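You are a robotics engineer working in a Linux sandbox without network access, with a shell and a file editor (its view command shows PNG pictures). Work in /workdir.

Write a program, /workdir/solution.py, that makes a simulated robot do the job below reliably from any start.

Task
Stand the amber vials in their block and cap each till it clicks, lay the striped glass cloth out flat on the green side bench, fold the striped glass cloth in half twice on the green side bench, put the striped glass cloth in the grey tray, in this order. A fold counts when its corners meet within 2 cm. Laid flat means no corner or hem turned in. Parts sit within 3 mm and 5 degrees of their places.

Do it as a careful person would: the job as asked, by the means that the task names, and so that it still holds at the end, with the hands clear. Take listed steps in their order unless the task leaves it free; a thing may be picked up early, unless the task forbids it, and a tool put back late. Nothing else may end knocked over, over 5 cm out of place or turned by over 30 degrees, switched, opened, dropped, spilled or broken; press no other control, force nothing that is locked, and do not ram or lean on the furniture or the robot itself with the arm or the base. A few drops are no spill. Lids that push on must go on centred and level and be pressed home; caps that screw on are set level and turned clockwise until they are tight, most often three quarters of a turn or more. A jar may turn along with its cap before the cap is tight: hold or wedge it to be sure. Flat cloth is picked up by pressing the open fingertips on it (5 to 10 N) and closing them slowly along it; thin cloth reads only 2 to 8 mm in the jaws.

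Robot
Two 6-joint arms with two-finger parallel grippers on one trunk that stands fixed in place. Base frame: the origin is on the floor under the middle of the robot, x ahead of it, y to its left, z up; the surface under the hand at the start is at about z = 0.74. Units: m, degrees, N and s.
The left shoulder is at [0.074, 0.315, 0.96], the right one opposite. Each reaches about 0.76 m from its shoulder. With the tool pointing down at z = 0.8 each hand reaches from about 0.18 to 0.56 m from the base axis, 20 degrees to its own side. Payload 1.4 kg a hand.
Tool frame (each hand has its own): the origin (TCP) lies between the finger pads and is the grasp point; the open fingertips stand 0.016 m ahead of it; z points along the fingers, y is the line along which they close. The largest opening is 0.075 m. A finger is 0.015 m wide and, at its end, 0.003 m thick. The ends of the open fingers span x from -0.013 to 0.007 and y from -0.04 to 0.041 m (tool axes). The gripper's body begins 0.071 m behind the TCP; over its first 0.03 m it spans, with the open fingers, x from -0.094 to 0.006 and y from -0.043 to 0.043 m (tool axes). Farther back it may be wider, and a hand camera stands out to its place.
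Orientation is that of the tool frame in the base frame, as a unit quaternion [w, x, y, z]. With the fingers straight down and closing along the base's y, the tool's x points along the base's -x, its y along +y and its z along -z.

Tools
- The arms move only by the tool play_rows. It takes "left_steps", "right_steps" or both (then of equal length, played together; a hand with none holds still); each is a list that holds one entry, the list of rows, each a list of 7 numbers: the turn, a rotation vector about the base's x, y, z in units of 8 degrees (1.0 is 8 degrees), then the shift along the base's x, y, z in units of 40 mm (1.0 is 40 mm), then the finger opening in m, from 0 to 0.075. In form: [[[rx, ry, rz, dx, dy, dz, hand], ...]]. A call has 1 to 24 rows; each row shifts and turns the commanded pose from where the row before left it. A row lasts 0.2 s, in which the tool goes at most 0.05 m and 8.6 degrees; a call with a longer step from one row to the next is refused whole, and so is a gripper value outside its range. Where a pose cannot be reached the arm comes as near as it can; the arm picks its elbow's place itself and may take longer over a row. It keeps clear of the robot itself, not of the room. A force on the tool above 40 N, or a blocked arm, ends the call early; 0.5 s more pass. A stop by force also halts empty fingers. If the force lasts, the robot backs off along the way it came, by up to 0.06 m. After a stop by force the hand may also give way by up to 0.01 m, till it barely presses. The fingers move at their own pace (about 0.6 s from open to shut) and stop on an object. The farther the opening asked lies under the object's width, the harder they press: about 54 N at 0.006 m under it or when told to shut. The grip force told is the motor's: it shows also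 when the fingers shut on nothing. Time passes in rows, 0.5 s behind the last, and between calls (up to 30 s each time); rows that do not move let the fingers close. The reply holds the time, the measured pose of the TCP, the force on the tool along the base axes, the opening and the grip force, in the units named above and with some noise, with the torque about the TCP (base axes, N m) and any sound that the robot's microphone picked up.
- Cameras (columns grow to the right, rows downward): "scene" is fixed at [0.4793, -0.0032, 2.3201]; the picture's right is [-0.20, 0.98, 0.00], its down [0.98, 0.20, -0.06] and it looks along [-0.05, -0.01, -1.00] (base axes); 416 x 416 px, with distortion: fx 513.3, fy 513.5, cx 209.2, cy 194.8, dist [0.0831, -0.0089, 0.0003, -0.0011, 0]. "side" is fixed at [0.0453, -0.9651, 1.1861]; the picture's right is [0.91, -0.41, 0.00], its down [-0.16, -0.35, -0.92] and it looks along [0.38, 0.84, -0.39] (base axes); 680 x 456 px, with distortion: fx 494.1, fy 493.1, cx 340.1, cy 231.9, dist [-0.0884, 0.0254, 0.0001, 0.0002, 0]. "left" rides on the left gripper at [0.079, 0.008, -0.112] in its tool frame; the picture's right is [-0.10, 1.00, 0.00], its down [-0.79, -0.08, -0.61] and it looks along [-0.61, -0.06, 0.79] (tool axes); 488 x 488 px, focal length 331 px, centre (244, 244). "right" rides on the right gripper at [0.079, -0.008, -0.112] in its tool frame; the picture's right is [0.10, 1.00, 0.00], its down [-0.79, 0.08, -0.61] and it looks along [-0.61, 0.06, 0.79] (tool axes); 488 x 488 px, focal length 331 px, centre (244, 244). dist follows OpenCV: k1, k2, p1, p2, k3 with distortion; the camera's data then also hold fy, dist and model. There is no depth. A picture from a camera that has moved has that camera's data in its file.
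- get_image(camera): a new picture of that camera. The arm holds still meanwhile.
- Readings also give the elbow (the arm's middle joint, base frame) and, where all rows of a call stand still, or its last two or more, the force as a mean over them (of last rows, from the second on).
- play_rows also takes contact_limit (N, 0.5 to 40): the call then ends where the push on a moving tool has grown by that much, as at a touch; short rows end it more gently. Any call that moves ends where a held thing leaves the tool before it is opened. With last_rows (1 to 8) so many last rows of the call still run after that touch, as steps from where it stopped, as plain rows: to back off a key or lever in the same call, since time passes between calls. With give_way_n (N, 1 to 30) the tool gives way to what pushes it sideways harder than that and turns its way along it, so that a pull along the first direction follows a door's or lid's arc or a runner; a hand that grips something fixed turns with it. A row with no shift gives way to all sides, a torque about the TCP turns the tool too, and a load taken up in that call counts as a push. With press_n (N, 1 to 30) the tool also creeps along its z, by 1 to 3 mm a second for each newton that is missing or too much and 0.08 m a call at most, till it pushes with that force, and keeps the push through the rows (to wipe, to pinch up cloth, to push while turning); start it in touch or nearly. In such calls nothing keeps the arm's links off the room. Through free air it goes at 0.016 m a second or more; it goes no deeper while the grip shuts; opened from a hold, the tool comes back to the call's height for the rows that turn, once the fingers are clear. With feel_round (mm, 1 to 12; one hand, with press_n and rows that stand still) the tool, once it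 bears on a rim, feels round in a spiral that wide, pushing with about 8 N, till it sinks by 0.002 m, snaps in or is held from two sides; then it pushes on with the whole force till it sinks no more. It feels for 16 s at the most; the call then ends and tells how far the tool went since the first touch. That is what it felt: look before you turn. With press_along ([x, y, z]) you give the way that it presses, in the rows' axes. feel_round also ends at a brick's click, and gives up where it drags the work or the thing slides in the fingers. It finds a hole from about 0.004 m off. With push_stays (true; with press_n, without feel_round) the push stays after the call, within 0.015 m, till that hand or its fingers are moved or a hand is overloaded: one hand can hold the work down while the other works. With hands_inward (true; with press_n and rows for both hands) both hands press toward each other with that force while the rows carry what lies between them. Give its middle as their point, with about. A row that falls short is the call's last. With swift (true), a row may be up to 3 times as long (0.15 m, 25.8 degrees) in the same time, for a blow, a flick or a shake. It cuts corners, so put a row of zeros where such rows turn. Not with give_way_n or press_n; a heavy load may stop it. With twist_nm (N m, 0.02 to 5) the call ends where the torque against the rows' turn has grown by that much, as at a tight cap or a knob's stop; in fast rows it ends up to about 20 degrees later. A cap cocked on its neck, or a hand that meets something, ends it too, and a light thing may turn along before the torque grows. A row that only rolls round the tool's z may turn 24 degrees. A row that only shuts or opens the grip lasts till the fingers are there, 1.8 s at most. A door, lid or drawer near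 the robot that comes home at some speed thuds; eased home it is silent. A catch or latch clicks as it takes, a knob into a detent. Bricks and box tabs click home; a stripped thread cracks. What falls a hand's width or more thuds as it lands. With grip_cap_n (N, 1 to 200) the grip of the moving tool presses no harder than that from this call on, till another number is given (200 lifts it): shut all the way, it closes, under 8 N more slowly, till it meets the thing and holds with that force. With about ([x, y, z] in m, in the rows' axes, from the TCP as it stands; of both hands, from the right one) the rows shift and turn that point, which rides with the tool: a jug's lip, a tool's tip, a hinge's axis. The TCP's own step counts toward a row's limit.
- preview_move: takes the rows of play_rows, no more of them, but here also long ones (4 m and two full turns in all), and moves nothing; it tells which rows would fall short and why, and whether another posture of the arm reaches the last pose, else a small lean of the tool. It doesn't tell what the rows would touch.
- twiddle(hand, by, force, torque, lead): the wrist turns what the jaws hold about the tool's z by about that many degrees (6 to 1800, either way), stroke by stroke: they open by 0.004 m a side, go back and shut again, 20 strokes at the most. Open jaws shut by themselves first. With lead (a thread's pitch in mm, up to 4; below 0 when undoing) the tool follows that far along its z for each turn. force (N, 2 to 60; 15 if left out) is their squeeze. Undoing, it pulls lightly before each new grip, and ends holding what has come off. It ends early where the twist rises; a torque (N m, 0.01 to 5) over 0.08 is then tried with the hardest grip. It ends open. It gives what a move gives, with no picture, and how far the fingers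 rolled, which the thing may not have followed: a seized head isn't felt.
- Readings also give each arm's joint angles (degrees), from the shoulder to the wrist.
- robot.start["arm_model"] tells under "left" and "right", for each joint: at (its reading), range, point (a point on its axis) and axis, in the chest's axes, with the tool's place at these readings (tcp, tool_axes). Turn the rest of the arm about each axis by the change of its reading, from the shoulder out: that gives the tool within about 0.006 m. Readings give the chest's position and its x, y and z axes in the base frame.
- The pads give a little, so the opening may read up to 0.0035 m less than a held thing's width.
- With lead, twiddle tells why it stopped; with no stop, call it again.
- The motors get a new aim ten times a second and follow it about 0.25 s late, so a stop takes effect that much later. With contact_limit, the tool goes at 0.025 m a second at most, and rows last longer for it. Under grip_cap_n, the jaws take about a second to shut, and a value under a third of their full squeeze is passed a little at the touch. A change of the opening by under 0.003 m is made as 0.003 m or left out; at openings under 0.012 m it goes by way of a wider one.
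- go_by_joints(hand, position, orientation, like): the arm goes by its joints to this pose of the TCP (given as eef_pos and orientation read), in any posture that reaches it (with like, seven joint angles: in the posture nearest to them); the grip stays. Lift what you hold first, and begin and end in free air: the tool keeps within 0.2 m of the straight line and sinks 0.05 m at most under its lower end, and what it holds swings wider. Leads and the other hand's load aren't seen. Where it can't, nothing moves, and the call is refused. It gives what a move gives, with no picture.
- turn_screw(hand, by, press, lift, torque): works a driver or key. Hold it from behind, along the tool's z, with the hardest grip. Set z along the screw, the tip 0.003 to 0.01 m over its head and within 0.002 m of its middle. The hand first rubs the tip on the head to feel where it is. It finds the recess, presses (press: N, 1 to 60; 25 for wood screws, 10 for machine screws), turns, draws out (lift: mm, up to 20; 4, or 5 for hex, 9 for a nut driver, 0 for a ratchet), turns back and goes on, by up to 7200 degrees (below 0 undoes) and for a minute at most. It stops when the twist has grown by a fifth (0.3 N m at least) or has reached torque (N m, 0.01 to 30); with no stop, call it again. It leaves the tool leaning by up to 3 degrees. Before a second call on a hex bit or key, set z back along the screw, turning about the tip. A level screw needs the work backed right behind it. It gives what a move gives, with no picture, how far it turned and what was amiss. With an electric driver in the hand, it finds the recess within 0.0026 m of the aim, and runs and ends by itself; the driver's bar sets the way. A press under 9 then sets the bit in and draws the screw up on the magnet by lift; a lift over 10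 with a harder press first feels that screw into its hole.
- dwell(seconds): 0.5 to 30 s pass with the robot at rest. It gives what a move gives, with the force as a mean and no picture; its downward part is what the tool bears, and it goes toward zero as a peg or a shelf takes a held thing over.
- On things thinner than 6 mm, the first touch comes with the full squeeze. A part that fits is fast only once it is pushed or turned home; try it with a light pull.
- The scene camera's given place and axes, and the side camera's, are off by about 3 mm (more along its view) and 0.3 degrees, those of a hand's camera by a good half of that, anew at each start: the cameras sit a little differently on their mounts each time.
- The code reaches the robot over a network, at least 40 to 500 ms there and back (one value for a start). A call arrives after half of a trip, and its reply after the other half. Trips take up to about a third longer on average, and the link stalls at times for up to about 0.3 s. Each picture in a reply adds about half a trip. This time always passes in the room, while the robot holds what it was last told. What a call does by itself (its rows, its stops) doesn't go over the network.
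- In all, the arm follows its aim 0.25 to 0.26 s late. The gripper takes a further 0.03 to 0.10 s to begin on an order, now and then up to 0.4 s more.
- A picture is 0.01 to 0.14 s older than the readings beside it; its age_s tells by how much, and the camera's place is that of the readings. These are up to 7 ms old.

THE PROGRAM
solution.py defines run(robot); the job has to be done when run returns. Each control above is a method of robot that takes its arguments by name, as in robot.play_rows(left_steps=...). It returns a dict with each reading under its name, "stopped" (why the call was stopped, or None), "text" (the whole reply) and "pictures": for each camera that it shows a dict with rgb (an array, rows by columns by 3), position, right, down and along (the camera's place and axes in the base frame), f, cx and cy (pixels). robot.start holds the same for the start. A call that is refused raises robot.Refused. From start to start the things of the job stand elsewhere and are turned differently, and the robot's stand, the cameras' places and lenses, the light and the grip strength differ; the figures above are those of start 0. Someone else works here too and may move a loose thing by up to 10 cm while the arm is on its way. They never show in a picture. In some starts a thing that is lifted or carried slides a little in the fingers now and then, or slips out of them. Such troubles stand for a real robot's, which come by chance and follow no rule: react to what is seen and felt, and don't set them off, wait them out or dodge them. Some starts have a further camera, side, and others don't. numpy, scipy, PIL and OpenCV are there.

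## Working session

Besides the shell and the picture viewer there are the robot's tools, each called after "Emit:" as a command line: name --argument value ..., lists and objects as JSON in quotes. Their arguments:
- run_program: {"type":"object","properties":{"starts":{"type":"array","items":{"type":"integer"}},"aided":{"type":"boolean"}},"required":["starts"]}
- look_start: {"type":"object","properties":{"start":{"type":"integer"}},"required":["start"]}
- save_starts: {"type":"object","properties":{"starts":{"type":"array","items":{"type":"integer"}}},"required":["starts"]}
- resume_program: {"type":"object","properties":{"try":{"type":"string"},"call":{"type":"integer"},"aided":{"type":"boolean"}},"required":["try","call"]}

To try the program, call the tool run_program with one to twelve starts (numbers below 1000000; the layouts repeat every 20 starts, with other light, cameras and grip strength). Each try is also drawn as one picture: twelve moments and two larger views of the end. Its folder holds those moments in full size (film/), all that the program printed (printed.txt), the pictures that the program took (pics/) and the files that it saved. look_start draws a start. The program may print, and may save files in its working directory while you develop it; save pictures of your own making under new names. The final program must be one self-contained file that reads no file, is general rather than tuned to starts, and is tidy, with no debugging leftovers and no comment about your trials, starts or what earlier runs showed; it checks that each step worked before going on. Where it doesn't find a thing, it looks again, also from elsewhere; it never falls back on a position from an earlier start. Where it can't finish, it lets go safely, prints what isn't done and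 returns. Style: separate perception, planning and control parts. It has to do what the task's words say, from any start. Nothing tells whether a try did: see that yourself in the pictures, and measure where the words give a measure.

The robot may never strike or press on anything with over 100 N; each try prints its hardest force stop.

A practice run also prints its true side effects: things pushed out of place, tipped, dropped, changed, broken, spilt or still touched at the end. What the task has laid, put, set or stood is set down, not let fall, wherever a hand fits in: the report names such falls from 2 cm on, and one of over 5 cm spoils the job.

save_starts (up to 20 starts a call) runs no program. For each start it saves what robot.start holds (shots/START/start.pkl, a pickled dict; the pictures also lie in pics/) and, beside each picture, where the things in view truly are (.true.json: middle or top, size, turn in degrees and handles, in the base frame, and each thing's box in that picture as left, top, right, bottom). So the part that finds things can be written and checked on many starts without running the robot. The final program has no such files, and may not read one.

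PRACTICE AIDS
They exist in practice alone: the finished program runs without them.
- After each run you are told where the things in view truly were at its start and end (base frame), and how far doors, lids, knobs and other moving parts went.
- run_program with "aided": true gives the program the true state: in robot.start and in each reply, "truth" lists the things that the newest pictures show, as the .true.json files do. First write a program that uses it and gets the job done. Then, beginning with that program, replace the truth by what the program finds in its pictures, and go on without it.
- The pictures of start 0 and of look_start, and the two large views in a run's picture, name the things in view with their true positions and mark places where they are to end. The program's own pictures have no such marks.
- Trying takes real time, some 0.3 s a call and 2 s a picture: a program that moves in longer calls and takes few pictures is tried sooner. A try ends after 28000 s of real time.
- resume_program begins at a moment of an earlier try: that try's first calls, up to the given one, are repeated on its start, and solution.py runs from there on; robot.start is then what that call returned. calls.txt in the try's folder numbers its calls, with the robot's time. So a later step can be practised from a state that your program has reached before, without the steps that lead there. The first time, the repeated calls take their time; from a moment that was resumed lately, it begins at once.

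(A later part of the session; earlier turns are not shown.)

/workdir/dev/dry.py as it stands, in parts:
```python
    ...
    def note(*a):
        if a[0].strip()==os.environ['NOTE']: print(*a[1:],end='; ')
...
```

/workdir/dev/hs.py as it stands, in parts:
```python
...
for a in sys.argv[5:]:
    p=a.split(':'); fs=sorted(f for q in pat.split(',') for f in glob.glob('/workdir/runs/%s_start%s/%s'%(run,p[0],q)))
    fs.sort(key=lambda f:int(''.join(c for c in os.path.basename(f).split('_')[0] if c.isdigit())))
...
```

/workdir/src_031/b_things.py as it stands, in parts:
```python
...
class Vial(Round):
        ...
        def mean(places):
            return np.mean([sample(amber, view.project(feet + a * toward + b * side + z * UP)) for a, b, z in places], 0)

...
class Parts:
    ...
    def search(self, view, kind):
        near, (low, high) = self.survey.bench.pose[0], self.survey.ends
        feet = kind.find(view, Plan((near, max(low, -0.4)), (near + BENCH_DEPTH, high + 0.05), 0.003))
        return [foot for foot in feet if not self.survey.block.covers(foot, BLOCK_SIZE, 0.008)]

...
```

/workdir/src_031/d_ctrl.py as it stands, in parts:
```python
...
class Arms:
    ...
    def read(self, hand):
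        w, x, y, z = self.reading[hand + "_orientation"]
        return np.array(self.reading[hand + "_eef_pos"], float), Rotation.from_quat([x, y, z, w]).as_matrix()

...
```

View /workdir/dev/m0.png

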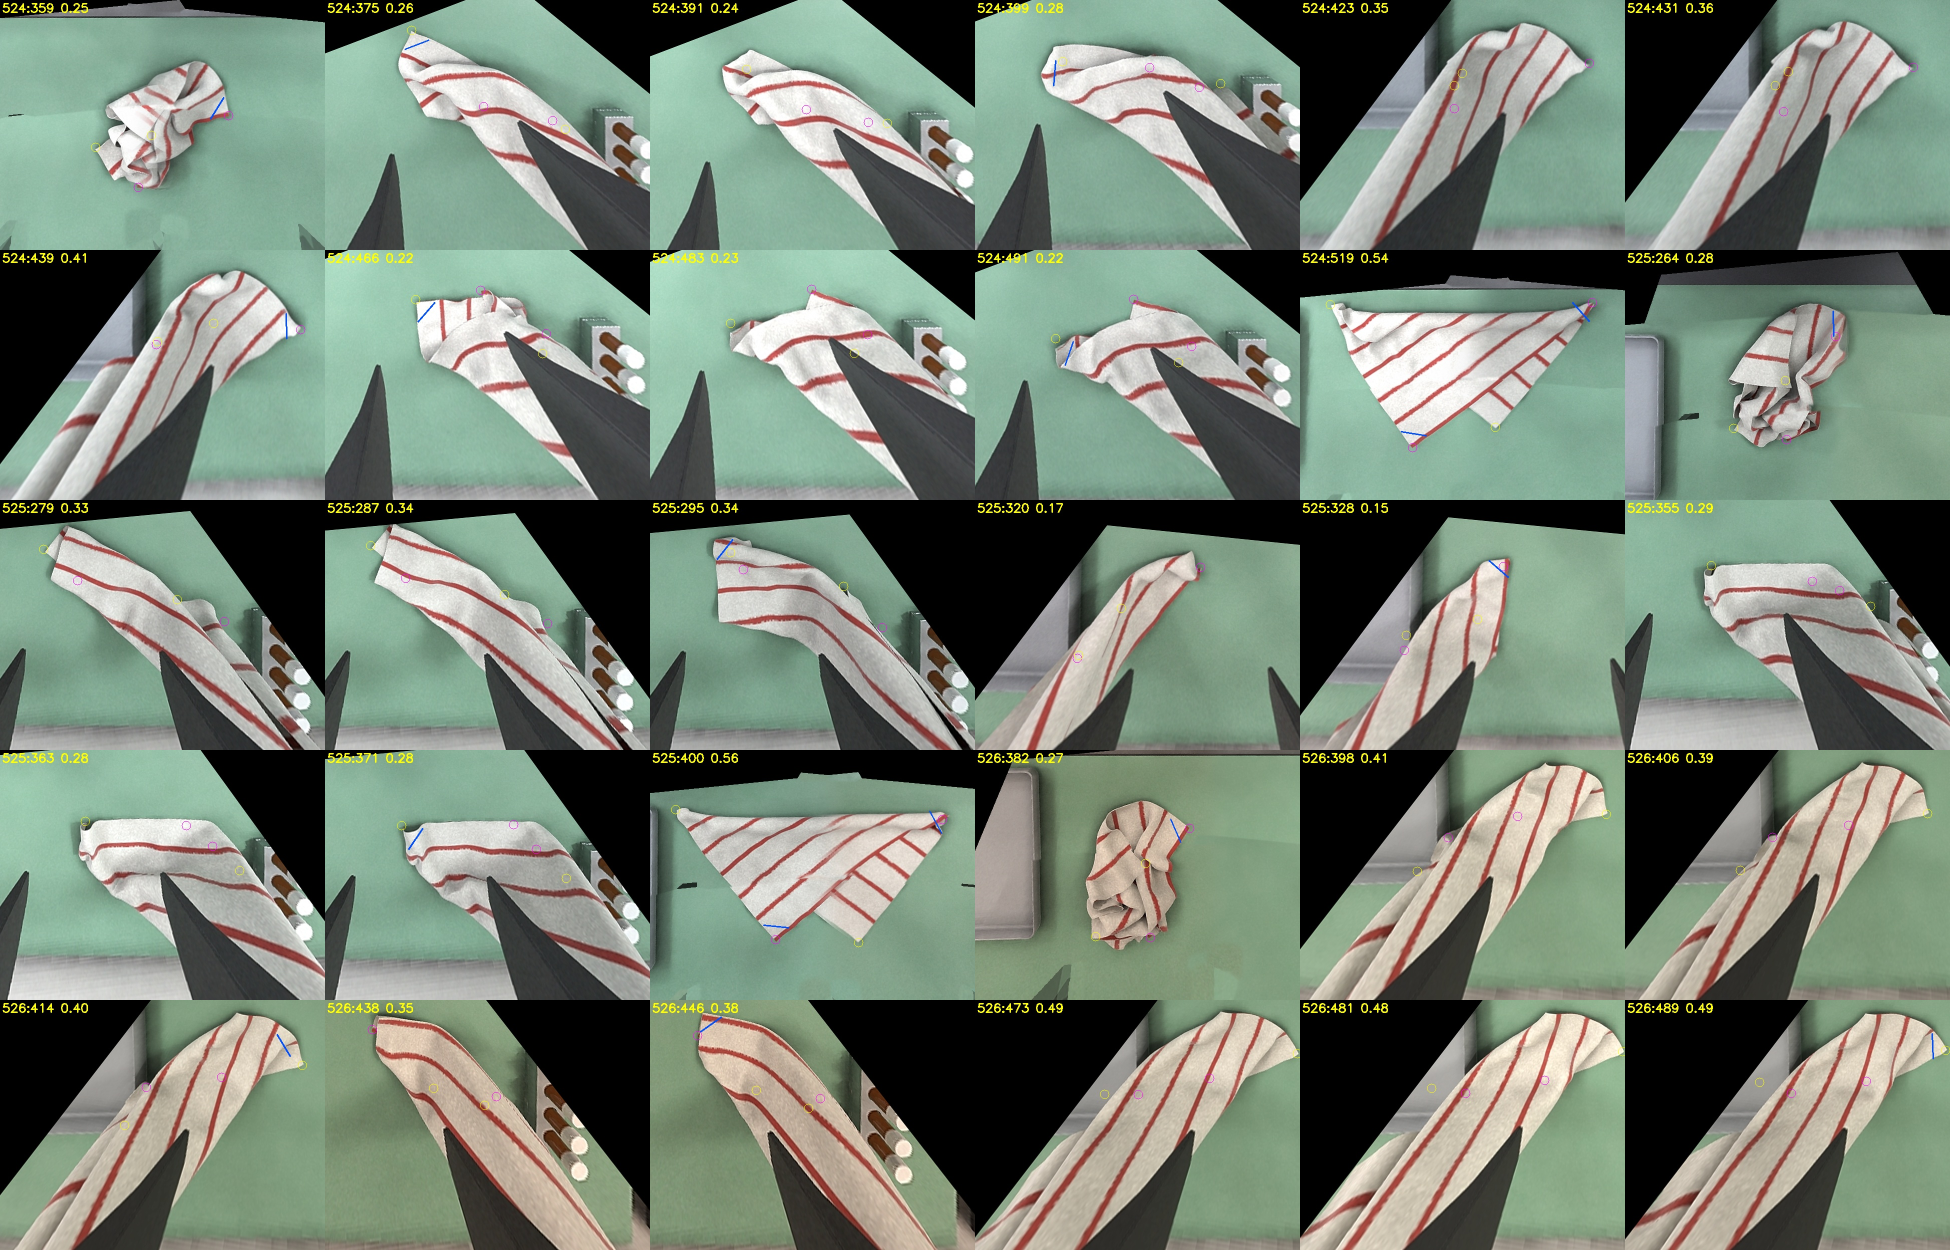

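```bash
cd /workdir; cat dev/f2s.py; ls runs/032_start521 | grep -v "^m0\|^d" | head -30; for s in 521 523 527 530; do grep -A14 "FOLD 2" runs/032_start$s/note.txt | grep -E "^T |pressed" | cut -c1-150;  grep -B3 "FOLD 2" runs/032_start$s/note.txt | grep -E "meas" | cut -c1-150; done
```

```text
import glob,cv2,numpy as np,re,sys
rows=[]
for d in sorted(glob.glob('/workdir/runs/%s_start*'%sys.argv[1])):
    if len(sys.argv)>2 and d[-3:] not in sys.argv[2:]: continue
    L=open(d+'/note.txt',errors='ignore').read().split('\n'); row=None
    def pic(tag,n):
        fs=[f for f in glob.glob(d+'/s*_%s_left.png'%tag) if abs(int(re.findall(r's(\d+)_'+tag,f)[0])-n)<4]
        return cv2.resize(cv2.imread(fs[0])[:380,40:420],(280,280)) if fs else np.zeros((280,280,3),np.uint8)
    for l in L:
        if l.startswith('FOLD 2'): row=[]; head=l[7:]
        if row is not None and l.startswith(('T turned','T over','T laid')) and len(row)<3: row.append(pic(l.split()[1],int(l.split()[3])))
        if row is not None and l.startswith('T look'):
            im=cv2.imread(d+'/m%04d.jpg'%int(l.split()[3])); h,w=im.shape[:2]; b=cv2.resize(im[h//2-125:h//2+125,w//2-160:w//2+160],(358,280)); cv2.putText(b,d[-3:]+':'+l.split()[3]+' '+head,(4,20),0,.6,(0,255,255),2); row.append(b)
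        if row is not None and l.startswith('DONE'):
            r=np.hstack(row)[:,:1556]; rows.append(np.pad(r,((0,0),(0,1556-r.shape[1]),(0,0)))); row=None
cv2.imwrite('/workdir/dev/m0.png',np.vstack(rows[:6]))
calls.txt
film
film.png
log.pkl
looks.pkl
note.txt
pics
printed.txt
s350_stretched_side.png
s480_over_left.png
s481_over_side.png
s483_laid_left.png
s484_laid_side.png
s515_carried_side.png
s516_carried_right.png
s518_laid_side.png
s519_laid_right.png
solution.py
  pressed ('l', array([-3.,  3.,  1.]), array([-1., 26.]), 16.1)
T over # 482 t None [[457,288,795],[434,262,792],[460,315,741],[464,309,746]] 0.25 top 0.795 d01,32,03,12,02,13 34 8 53 78 60 72
T laid # 485 t None [[458,307,768],[433,283,766],[461,317,741],[466,312,742]] 0.25 top 0.782 d01,32,03,12,02,13 34 7 27 50 28 50
T look # 494 t None [[459,340,760],[451,319,760],[459,320,741],[464,314,741]] 0.25 top 0.781 d01,32,03,12,02,13 22 7 32 20 27 23
  measures [166. 162. 164. 164. 163.] [475. 474. 476.] [-2. -1.] [166. 480.] [0.87 0.74 0.89 0.91] 4
  measures [166. 162. 164. 164. 163.] [475. 474. 476.] [-2. -1.] [166. 480.] [0.87 0.74 0.89 0.91] 4
  pressed ('l', array([-5.,  1.,  2.]), array([-1., 24.]), 17.4)
T over # 452 t None [[453,329,743],[454,327,752],[454,285,801],[447,273,796]] 0.27 top 0.801 d01,32,03,12,02,13 9 14 77 64 72 70
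T laid # 455 t None [[454,337,743],[457,334,754],[460,314,772],[453,304,768]] 0.26 top 0.774 d01,32,03,12,02,13 11 12 41 27 37 33
T look # 464 t None [[454,337,743],[458,336,746],[463,335,755],[456,327,760]] 0.27 top 0.777 d01,32,03,12,02,13 5 11 19 10 15 16
  measures [168. 166. 167. 165. 167.] [482. 480. 481.] [1. 0.] [168. 486.] [0.96 0.95 0.94 0.92] 4
  measures [168. 166. 167. 165. 167.] [482. 480. 481.] [1. 0.] [168. 486.] [0.96 0.95 0.94 0.92] 4
  pressed ('l', array([-3.,  1., -1.]), array([ 0., 24.]), 14.6)
T over # 416 t None [[450,329,741],[460,325,743],[453,291,803],[425,256,786]] 0.26 top 0.803 d01,32,03,12,02,13 10 47 89 69 72 88
T laid # 419 t None [[450,340,741],[460,338,745],[456,319,774],[428,284,763]] 0.25 top 0.777 d01,32,03,12,02,13 10 46 64 34 39 65
T look # 428 t None [[450,343,741],[460,341,741],[460,341,760],[454,318,762]] 0.25 top 0.776 d01,32,03,12,02,13 10 23 32 19 21 31
  measures [167. 165. 165. 164. 165.] [477. 476. 480.] [1. 4.] [168. 482.] [0.89 0.94 0.93 0.94] 5
  measures [167. 165. 165. 164. 165.] [477. 476. 480.] [1. 4.] [168. 482.] [0.89 0.94 0.93 0.94] 5
  pressed ('l', array([-1.,  1., -2.]), array([-2., 25.]), 15.0)
T over # 524 t None [[451,285,806],[443,268,803],[456,318,741],[457,309,749]] 0.24 top 0.806 d01,32,03,12,02,13 19 12 62 80 73 69
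T laid # 528 t None [[454,313,774],[447,303,775],[454,320,741],[455,314,743]] 0.25 top 0.789 d01,32,03,12,02,13 12 6 31 38 33 34
T look # 537 t None [[452,346,751],[445,328,754],[455,321,741],[457,314,743]] 0.25 top 0.774 d01,32,03,12,02,13 19 7 33 17 27 21
  measures [168. 163. 165. 164. 163.] [474. 475. 478.] [-3.  1.] [171. 478.] [0.84 0.91 0.91 0.82] 8
  measures [168. 163. 165. 164. 163.] [474. 475. 478.] [-3.  1.] [171. 478.] [0.84 0.91 0.91 0.82] 8
```

```bash
cd /workdir; cat > dev/f2t.py <<'EOF'
# f2t.py RUN starts...: before, over, laid (hand camera), side view, after
import glob,cv2,numpy as np,re,sys
rows=[]; S=300
for s in sys.argv[2:]:
    d='/workdir/runs/%s_start%s'%(sys.argv[1],s); L=open(d+'/note.txt',errors='ignore').read().split('\n'); row=None
    def pic(tag,n,cam='left'):
        fs=[f for f in glob.glob(d+'/s*_%s_%s.png'%(tag,cam)) if abs(int(re.findall(r's(\d+)_'+tag,f)[0])-n)<4]
        if not fs: return np.zeros((S,S,3),np.uint8)
        return cv2.resize(cv2.imread(fs[0])[:400,44:444],(S,S))
    for l in L:
        if l.startswith('FOLD 2'): row=[]
        if row is not None and l.startswith(('T nipped','T turned','T over','T laid')): row.append(pic(l.split()[1],int(l.split()[3])))
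        if row is not None and l.startswith('T look'):
            im=cv2.imread(d+'/m%04d.jpg'%int(l.split()[3])); h,w=im.shape[:2]; b=cv2.resize(im[h//2-110:h//2+110,w//2-150:w//2+150],(410,S)); cv2.putText(b,s+':'+l.split()[3],(4,20),0,.6,(0,255,255),2); row.append(b)
            rows.append(np.hstack(row)); row=None
W=max(r.shape[1] for r in rows); rows=[np.pad(r,((0,0),(0,W-r.shape[1]),(0,0))) for r in rows]
k=2 if W<1050 else 1; rows+=[rows[0]*0]*(-len(rows)%k)
cv2.imwrite('/workdir/dev/m0.png',np.vstack([np.hstack(rows[i:i+k]) for i in range(0,len(rows),k)]))
EOF
python3 dev/f2t.py 032 521 522 523 524 527 528 530 531
```

```text
(no output)
```

View /workdir/dev/m0.png

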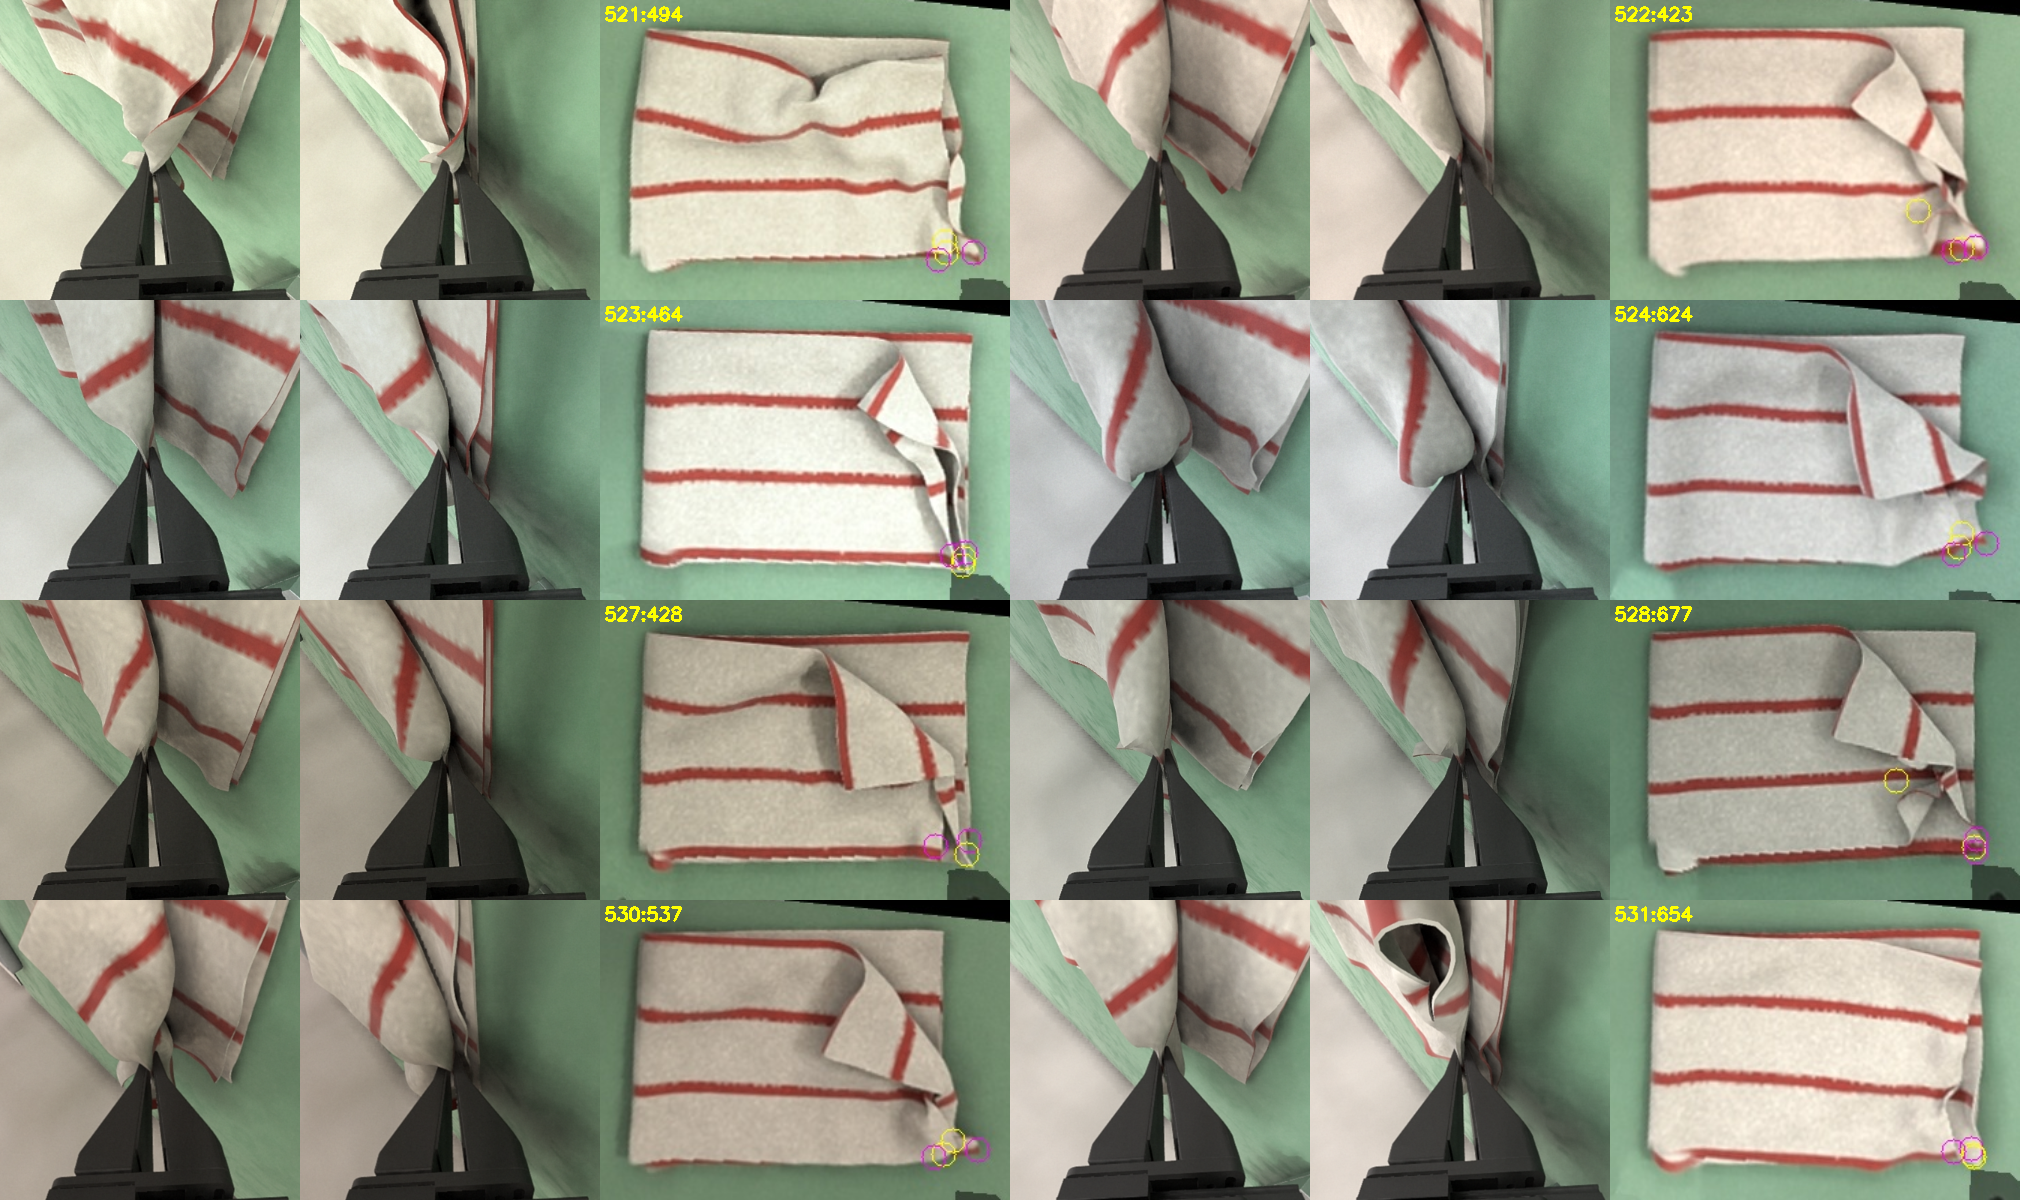

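```bash
cd /workdir; grep -h "nip" src_023/e_ucloth.py src_026/e_ucloth.py dev/e1[678].py dev/e27.py | cut -c1-220 | head; python3 - <<'EOF'
import pickle,glob,re,numpy as np
def C(l): return np.array(eval(re.search(r'\[\[.*\]\]',l).group(0)),float)
for d in sorted(glob.glob('/workdir/runs/032_start*')):
    L=pickle.load(open(d+'/log.pkl','rb')); N=open(d+'/note.txt').read().split('\n'); tv=float([l for l in N if l.startswith('VIALS')][0].split()[-1])
    t=0;a=b=pa=0
    for n,k,r in L[1:]:
        t=r.get('t') or t
        if t<=tv: a+=r['real']
        else: b+=r['real']; pa+=r['real']*(n=='get_image')
    i=[k for k,l in enumerate(N) if l.startswith('STOW')][0]; b0=[C(l) for l in N[:i] if l.startswith('T look') and '[[' in l]; b1=[C(l) for l in N[i:] if l.startswith(('T look','T laid')) and '[[' in l][-1]
    pre=b0[-2]; o=np.argsort(pre[:,1]); top,bot=o[:2],o[2:]
    f=lambda c:[np.round(c[k]-c[bot].mean(0)).astype(int).tolist() for k in top]
    print(d[-3:],'vials %d s real %d | cloth %d s real %d (pictures %d)'%(tv,a,t-tv,b,pa),N[i],f(b0[-1]),'->',f(b1))
EOF
```

```text
OPT = dict(press=8.0, margin=0.01, nip=0.055, thick=0.003, share=0.5, lean=35, apex=0.15, sweep=0, stow_nip=0.06, stow_thick=0.007,
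        nip = Nip(self.models[hand], edge, inward, OPT["thick"], OPT["nip"])
        tips.nip(hand, nip)
        start = shifted(nip.place, nip.wide / 2 * inward)
        end = vec(*(hem + nip.depth * back), start[3] + wrap(bearing(-back) - bearing(inward)), start[4], 0)
        mark_places({0: nip.place, 1: end}); note("  nip", np.round(edge * 1e3), np.round(hem * 1e3), np.round(start, 3), np.round(end, 3))
        path = [{hand: place} for place in plan_turnover(start, end, -nip.sense * OPT["lean"])]
            tips.through([{hand: moved(self.models[hand], self.arms.goal[hand], 0.004 * UP - (nip.depth + 0.005) * back)}], 0.06)
        nip = Nip(self.models["right"], *quad.end(-SIDE[self.folder]), OPT["stow_thick"], OPT["stow_nip"])
        tips.nip("right", nip)
520 vials 381 s real 473 | cloth 518 s real 1087 (pictures 50) STOW 58.0 0.008 [[-5, 4, 14], [-24, -32, 14]] -> [[-2, 4, 10], [-22, -30, 12]]
521 vials 349 s real 425 | cloth 412 s real 918 (pictures 32) STOW 42.0 0.016 [[-2, 23, 19], [-10, 2, 19]] -> [[4, 20, 9], [-6, -2, 8]]
522 vials 360 s real 463 | cloth 398 s real 912 (pictures 47) STOW 58.0 0.0 [[-2, 13, 16], [-29, -29, 28]] -> [[0, 10, 12], [-20, -8, 32]]
523 vials 409 s real 522 | cloth 385 s real 883 (pictures 42) STOW 58.0 0.008 [[7, -2, 10], [0, -10, 16]] -> [[7, -1, 2], [3, -5, 8]]
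524 vials 438 s real 548 | cloth 583 s real 1462 (pictures 38) STOW 42.0 0.016 [[-6, 22, 2], [-12, 4, 6]] -> [[2, 13, 4], [-4, -3, 6]]
525 vials 297 s real 383 | cloth 610 s real 1514 (pictures 45) STOW 58.0 0.0 [[9, 10, 11], [3, 2, 18]] -> [[5, 8, 0], [4, 3, 10]]
526 vials 474 s real 668 | cloth 613 s real 1576 (pictures 44) STOW 58.0 0.008 [[1, 10, 15], [-7, -14, 21]] -> [[4, 4, 13], [2, -14, 19]]
527 vials 299 s real 365 | cloth 395 s real 803 (pictures 37) STOW 42.0 0.016 [[5, -1, 19], [-1, -24, 21]] -> [[1, -4, 16], [-1, -50, 10]]
528 vials 401 s real 470 | cloth 625 s real 1284 (pictures 56) STOW 58.0 0.0 [[-8, 2, 20], [-50, -58, 26]] -> [[-8, 7, 10], [-14, -1, 8]]
529 vials 420 s real 468 | cloth 651 s real 1683 (pictures 79) STOW 58.0 0.008 [[12, 34, 6], [10, 11, 22]] -> [[10, 27, 6], [10, 3, 24]]
530 vials 528 s real 697 | cloth 357 s real 801 (pictures 36) STOW 42.0 0.016 [[-4, 28, 9], [-11, 10, 12]] -> [[4, 12, 4], [2, -4, 4]]
531 vials 435 s real 507 | cloth 684 s real 1750 (pictures 46) STOW 58.0 0.0 [[4, 2, 12], [0, -14, 8]] -> [[5, -2, 12], [9, -28, 2]]
```

```bash
cd /workdir; ls; wc -l src/*
```

```text
__pycache__
dev
pics
runs
shots
solution.py
src
src_018
src_020
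src_022
src_023
src_026
src_028
src_029
src_030
src_031
start0
   214 src/a_geom.py
   165 src/b_cam.py
   220 src/b_survey.py
   146 src/b_things.py
   240 src/b_ucloth.py
   152 src/c_plan.py
   318 src/c_uplan.py
   169 src/d_ctrl.py
   167 src/d_ucloth.py
   373 src/e_job.py
   427 src/e_ucloth.py
  2591 total
```

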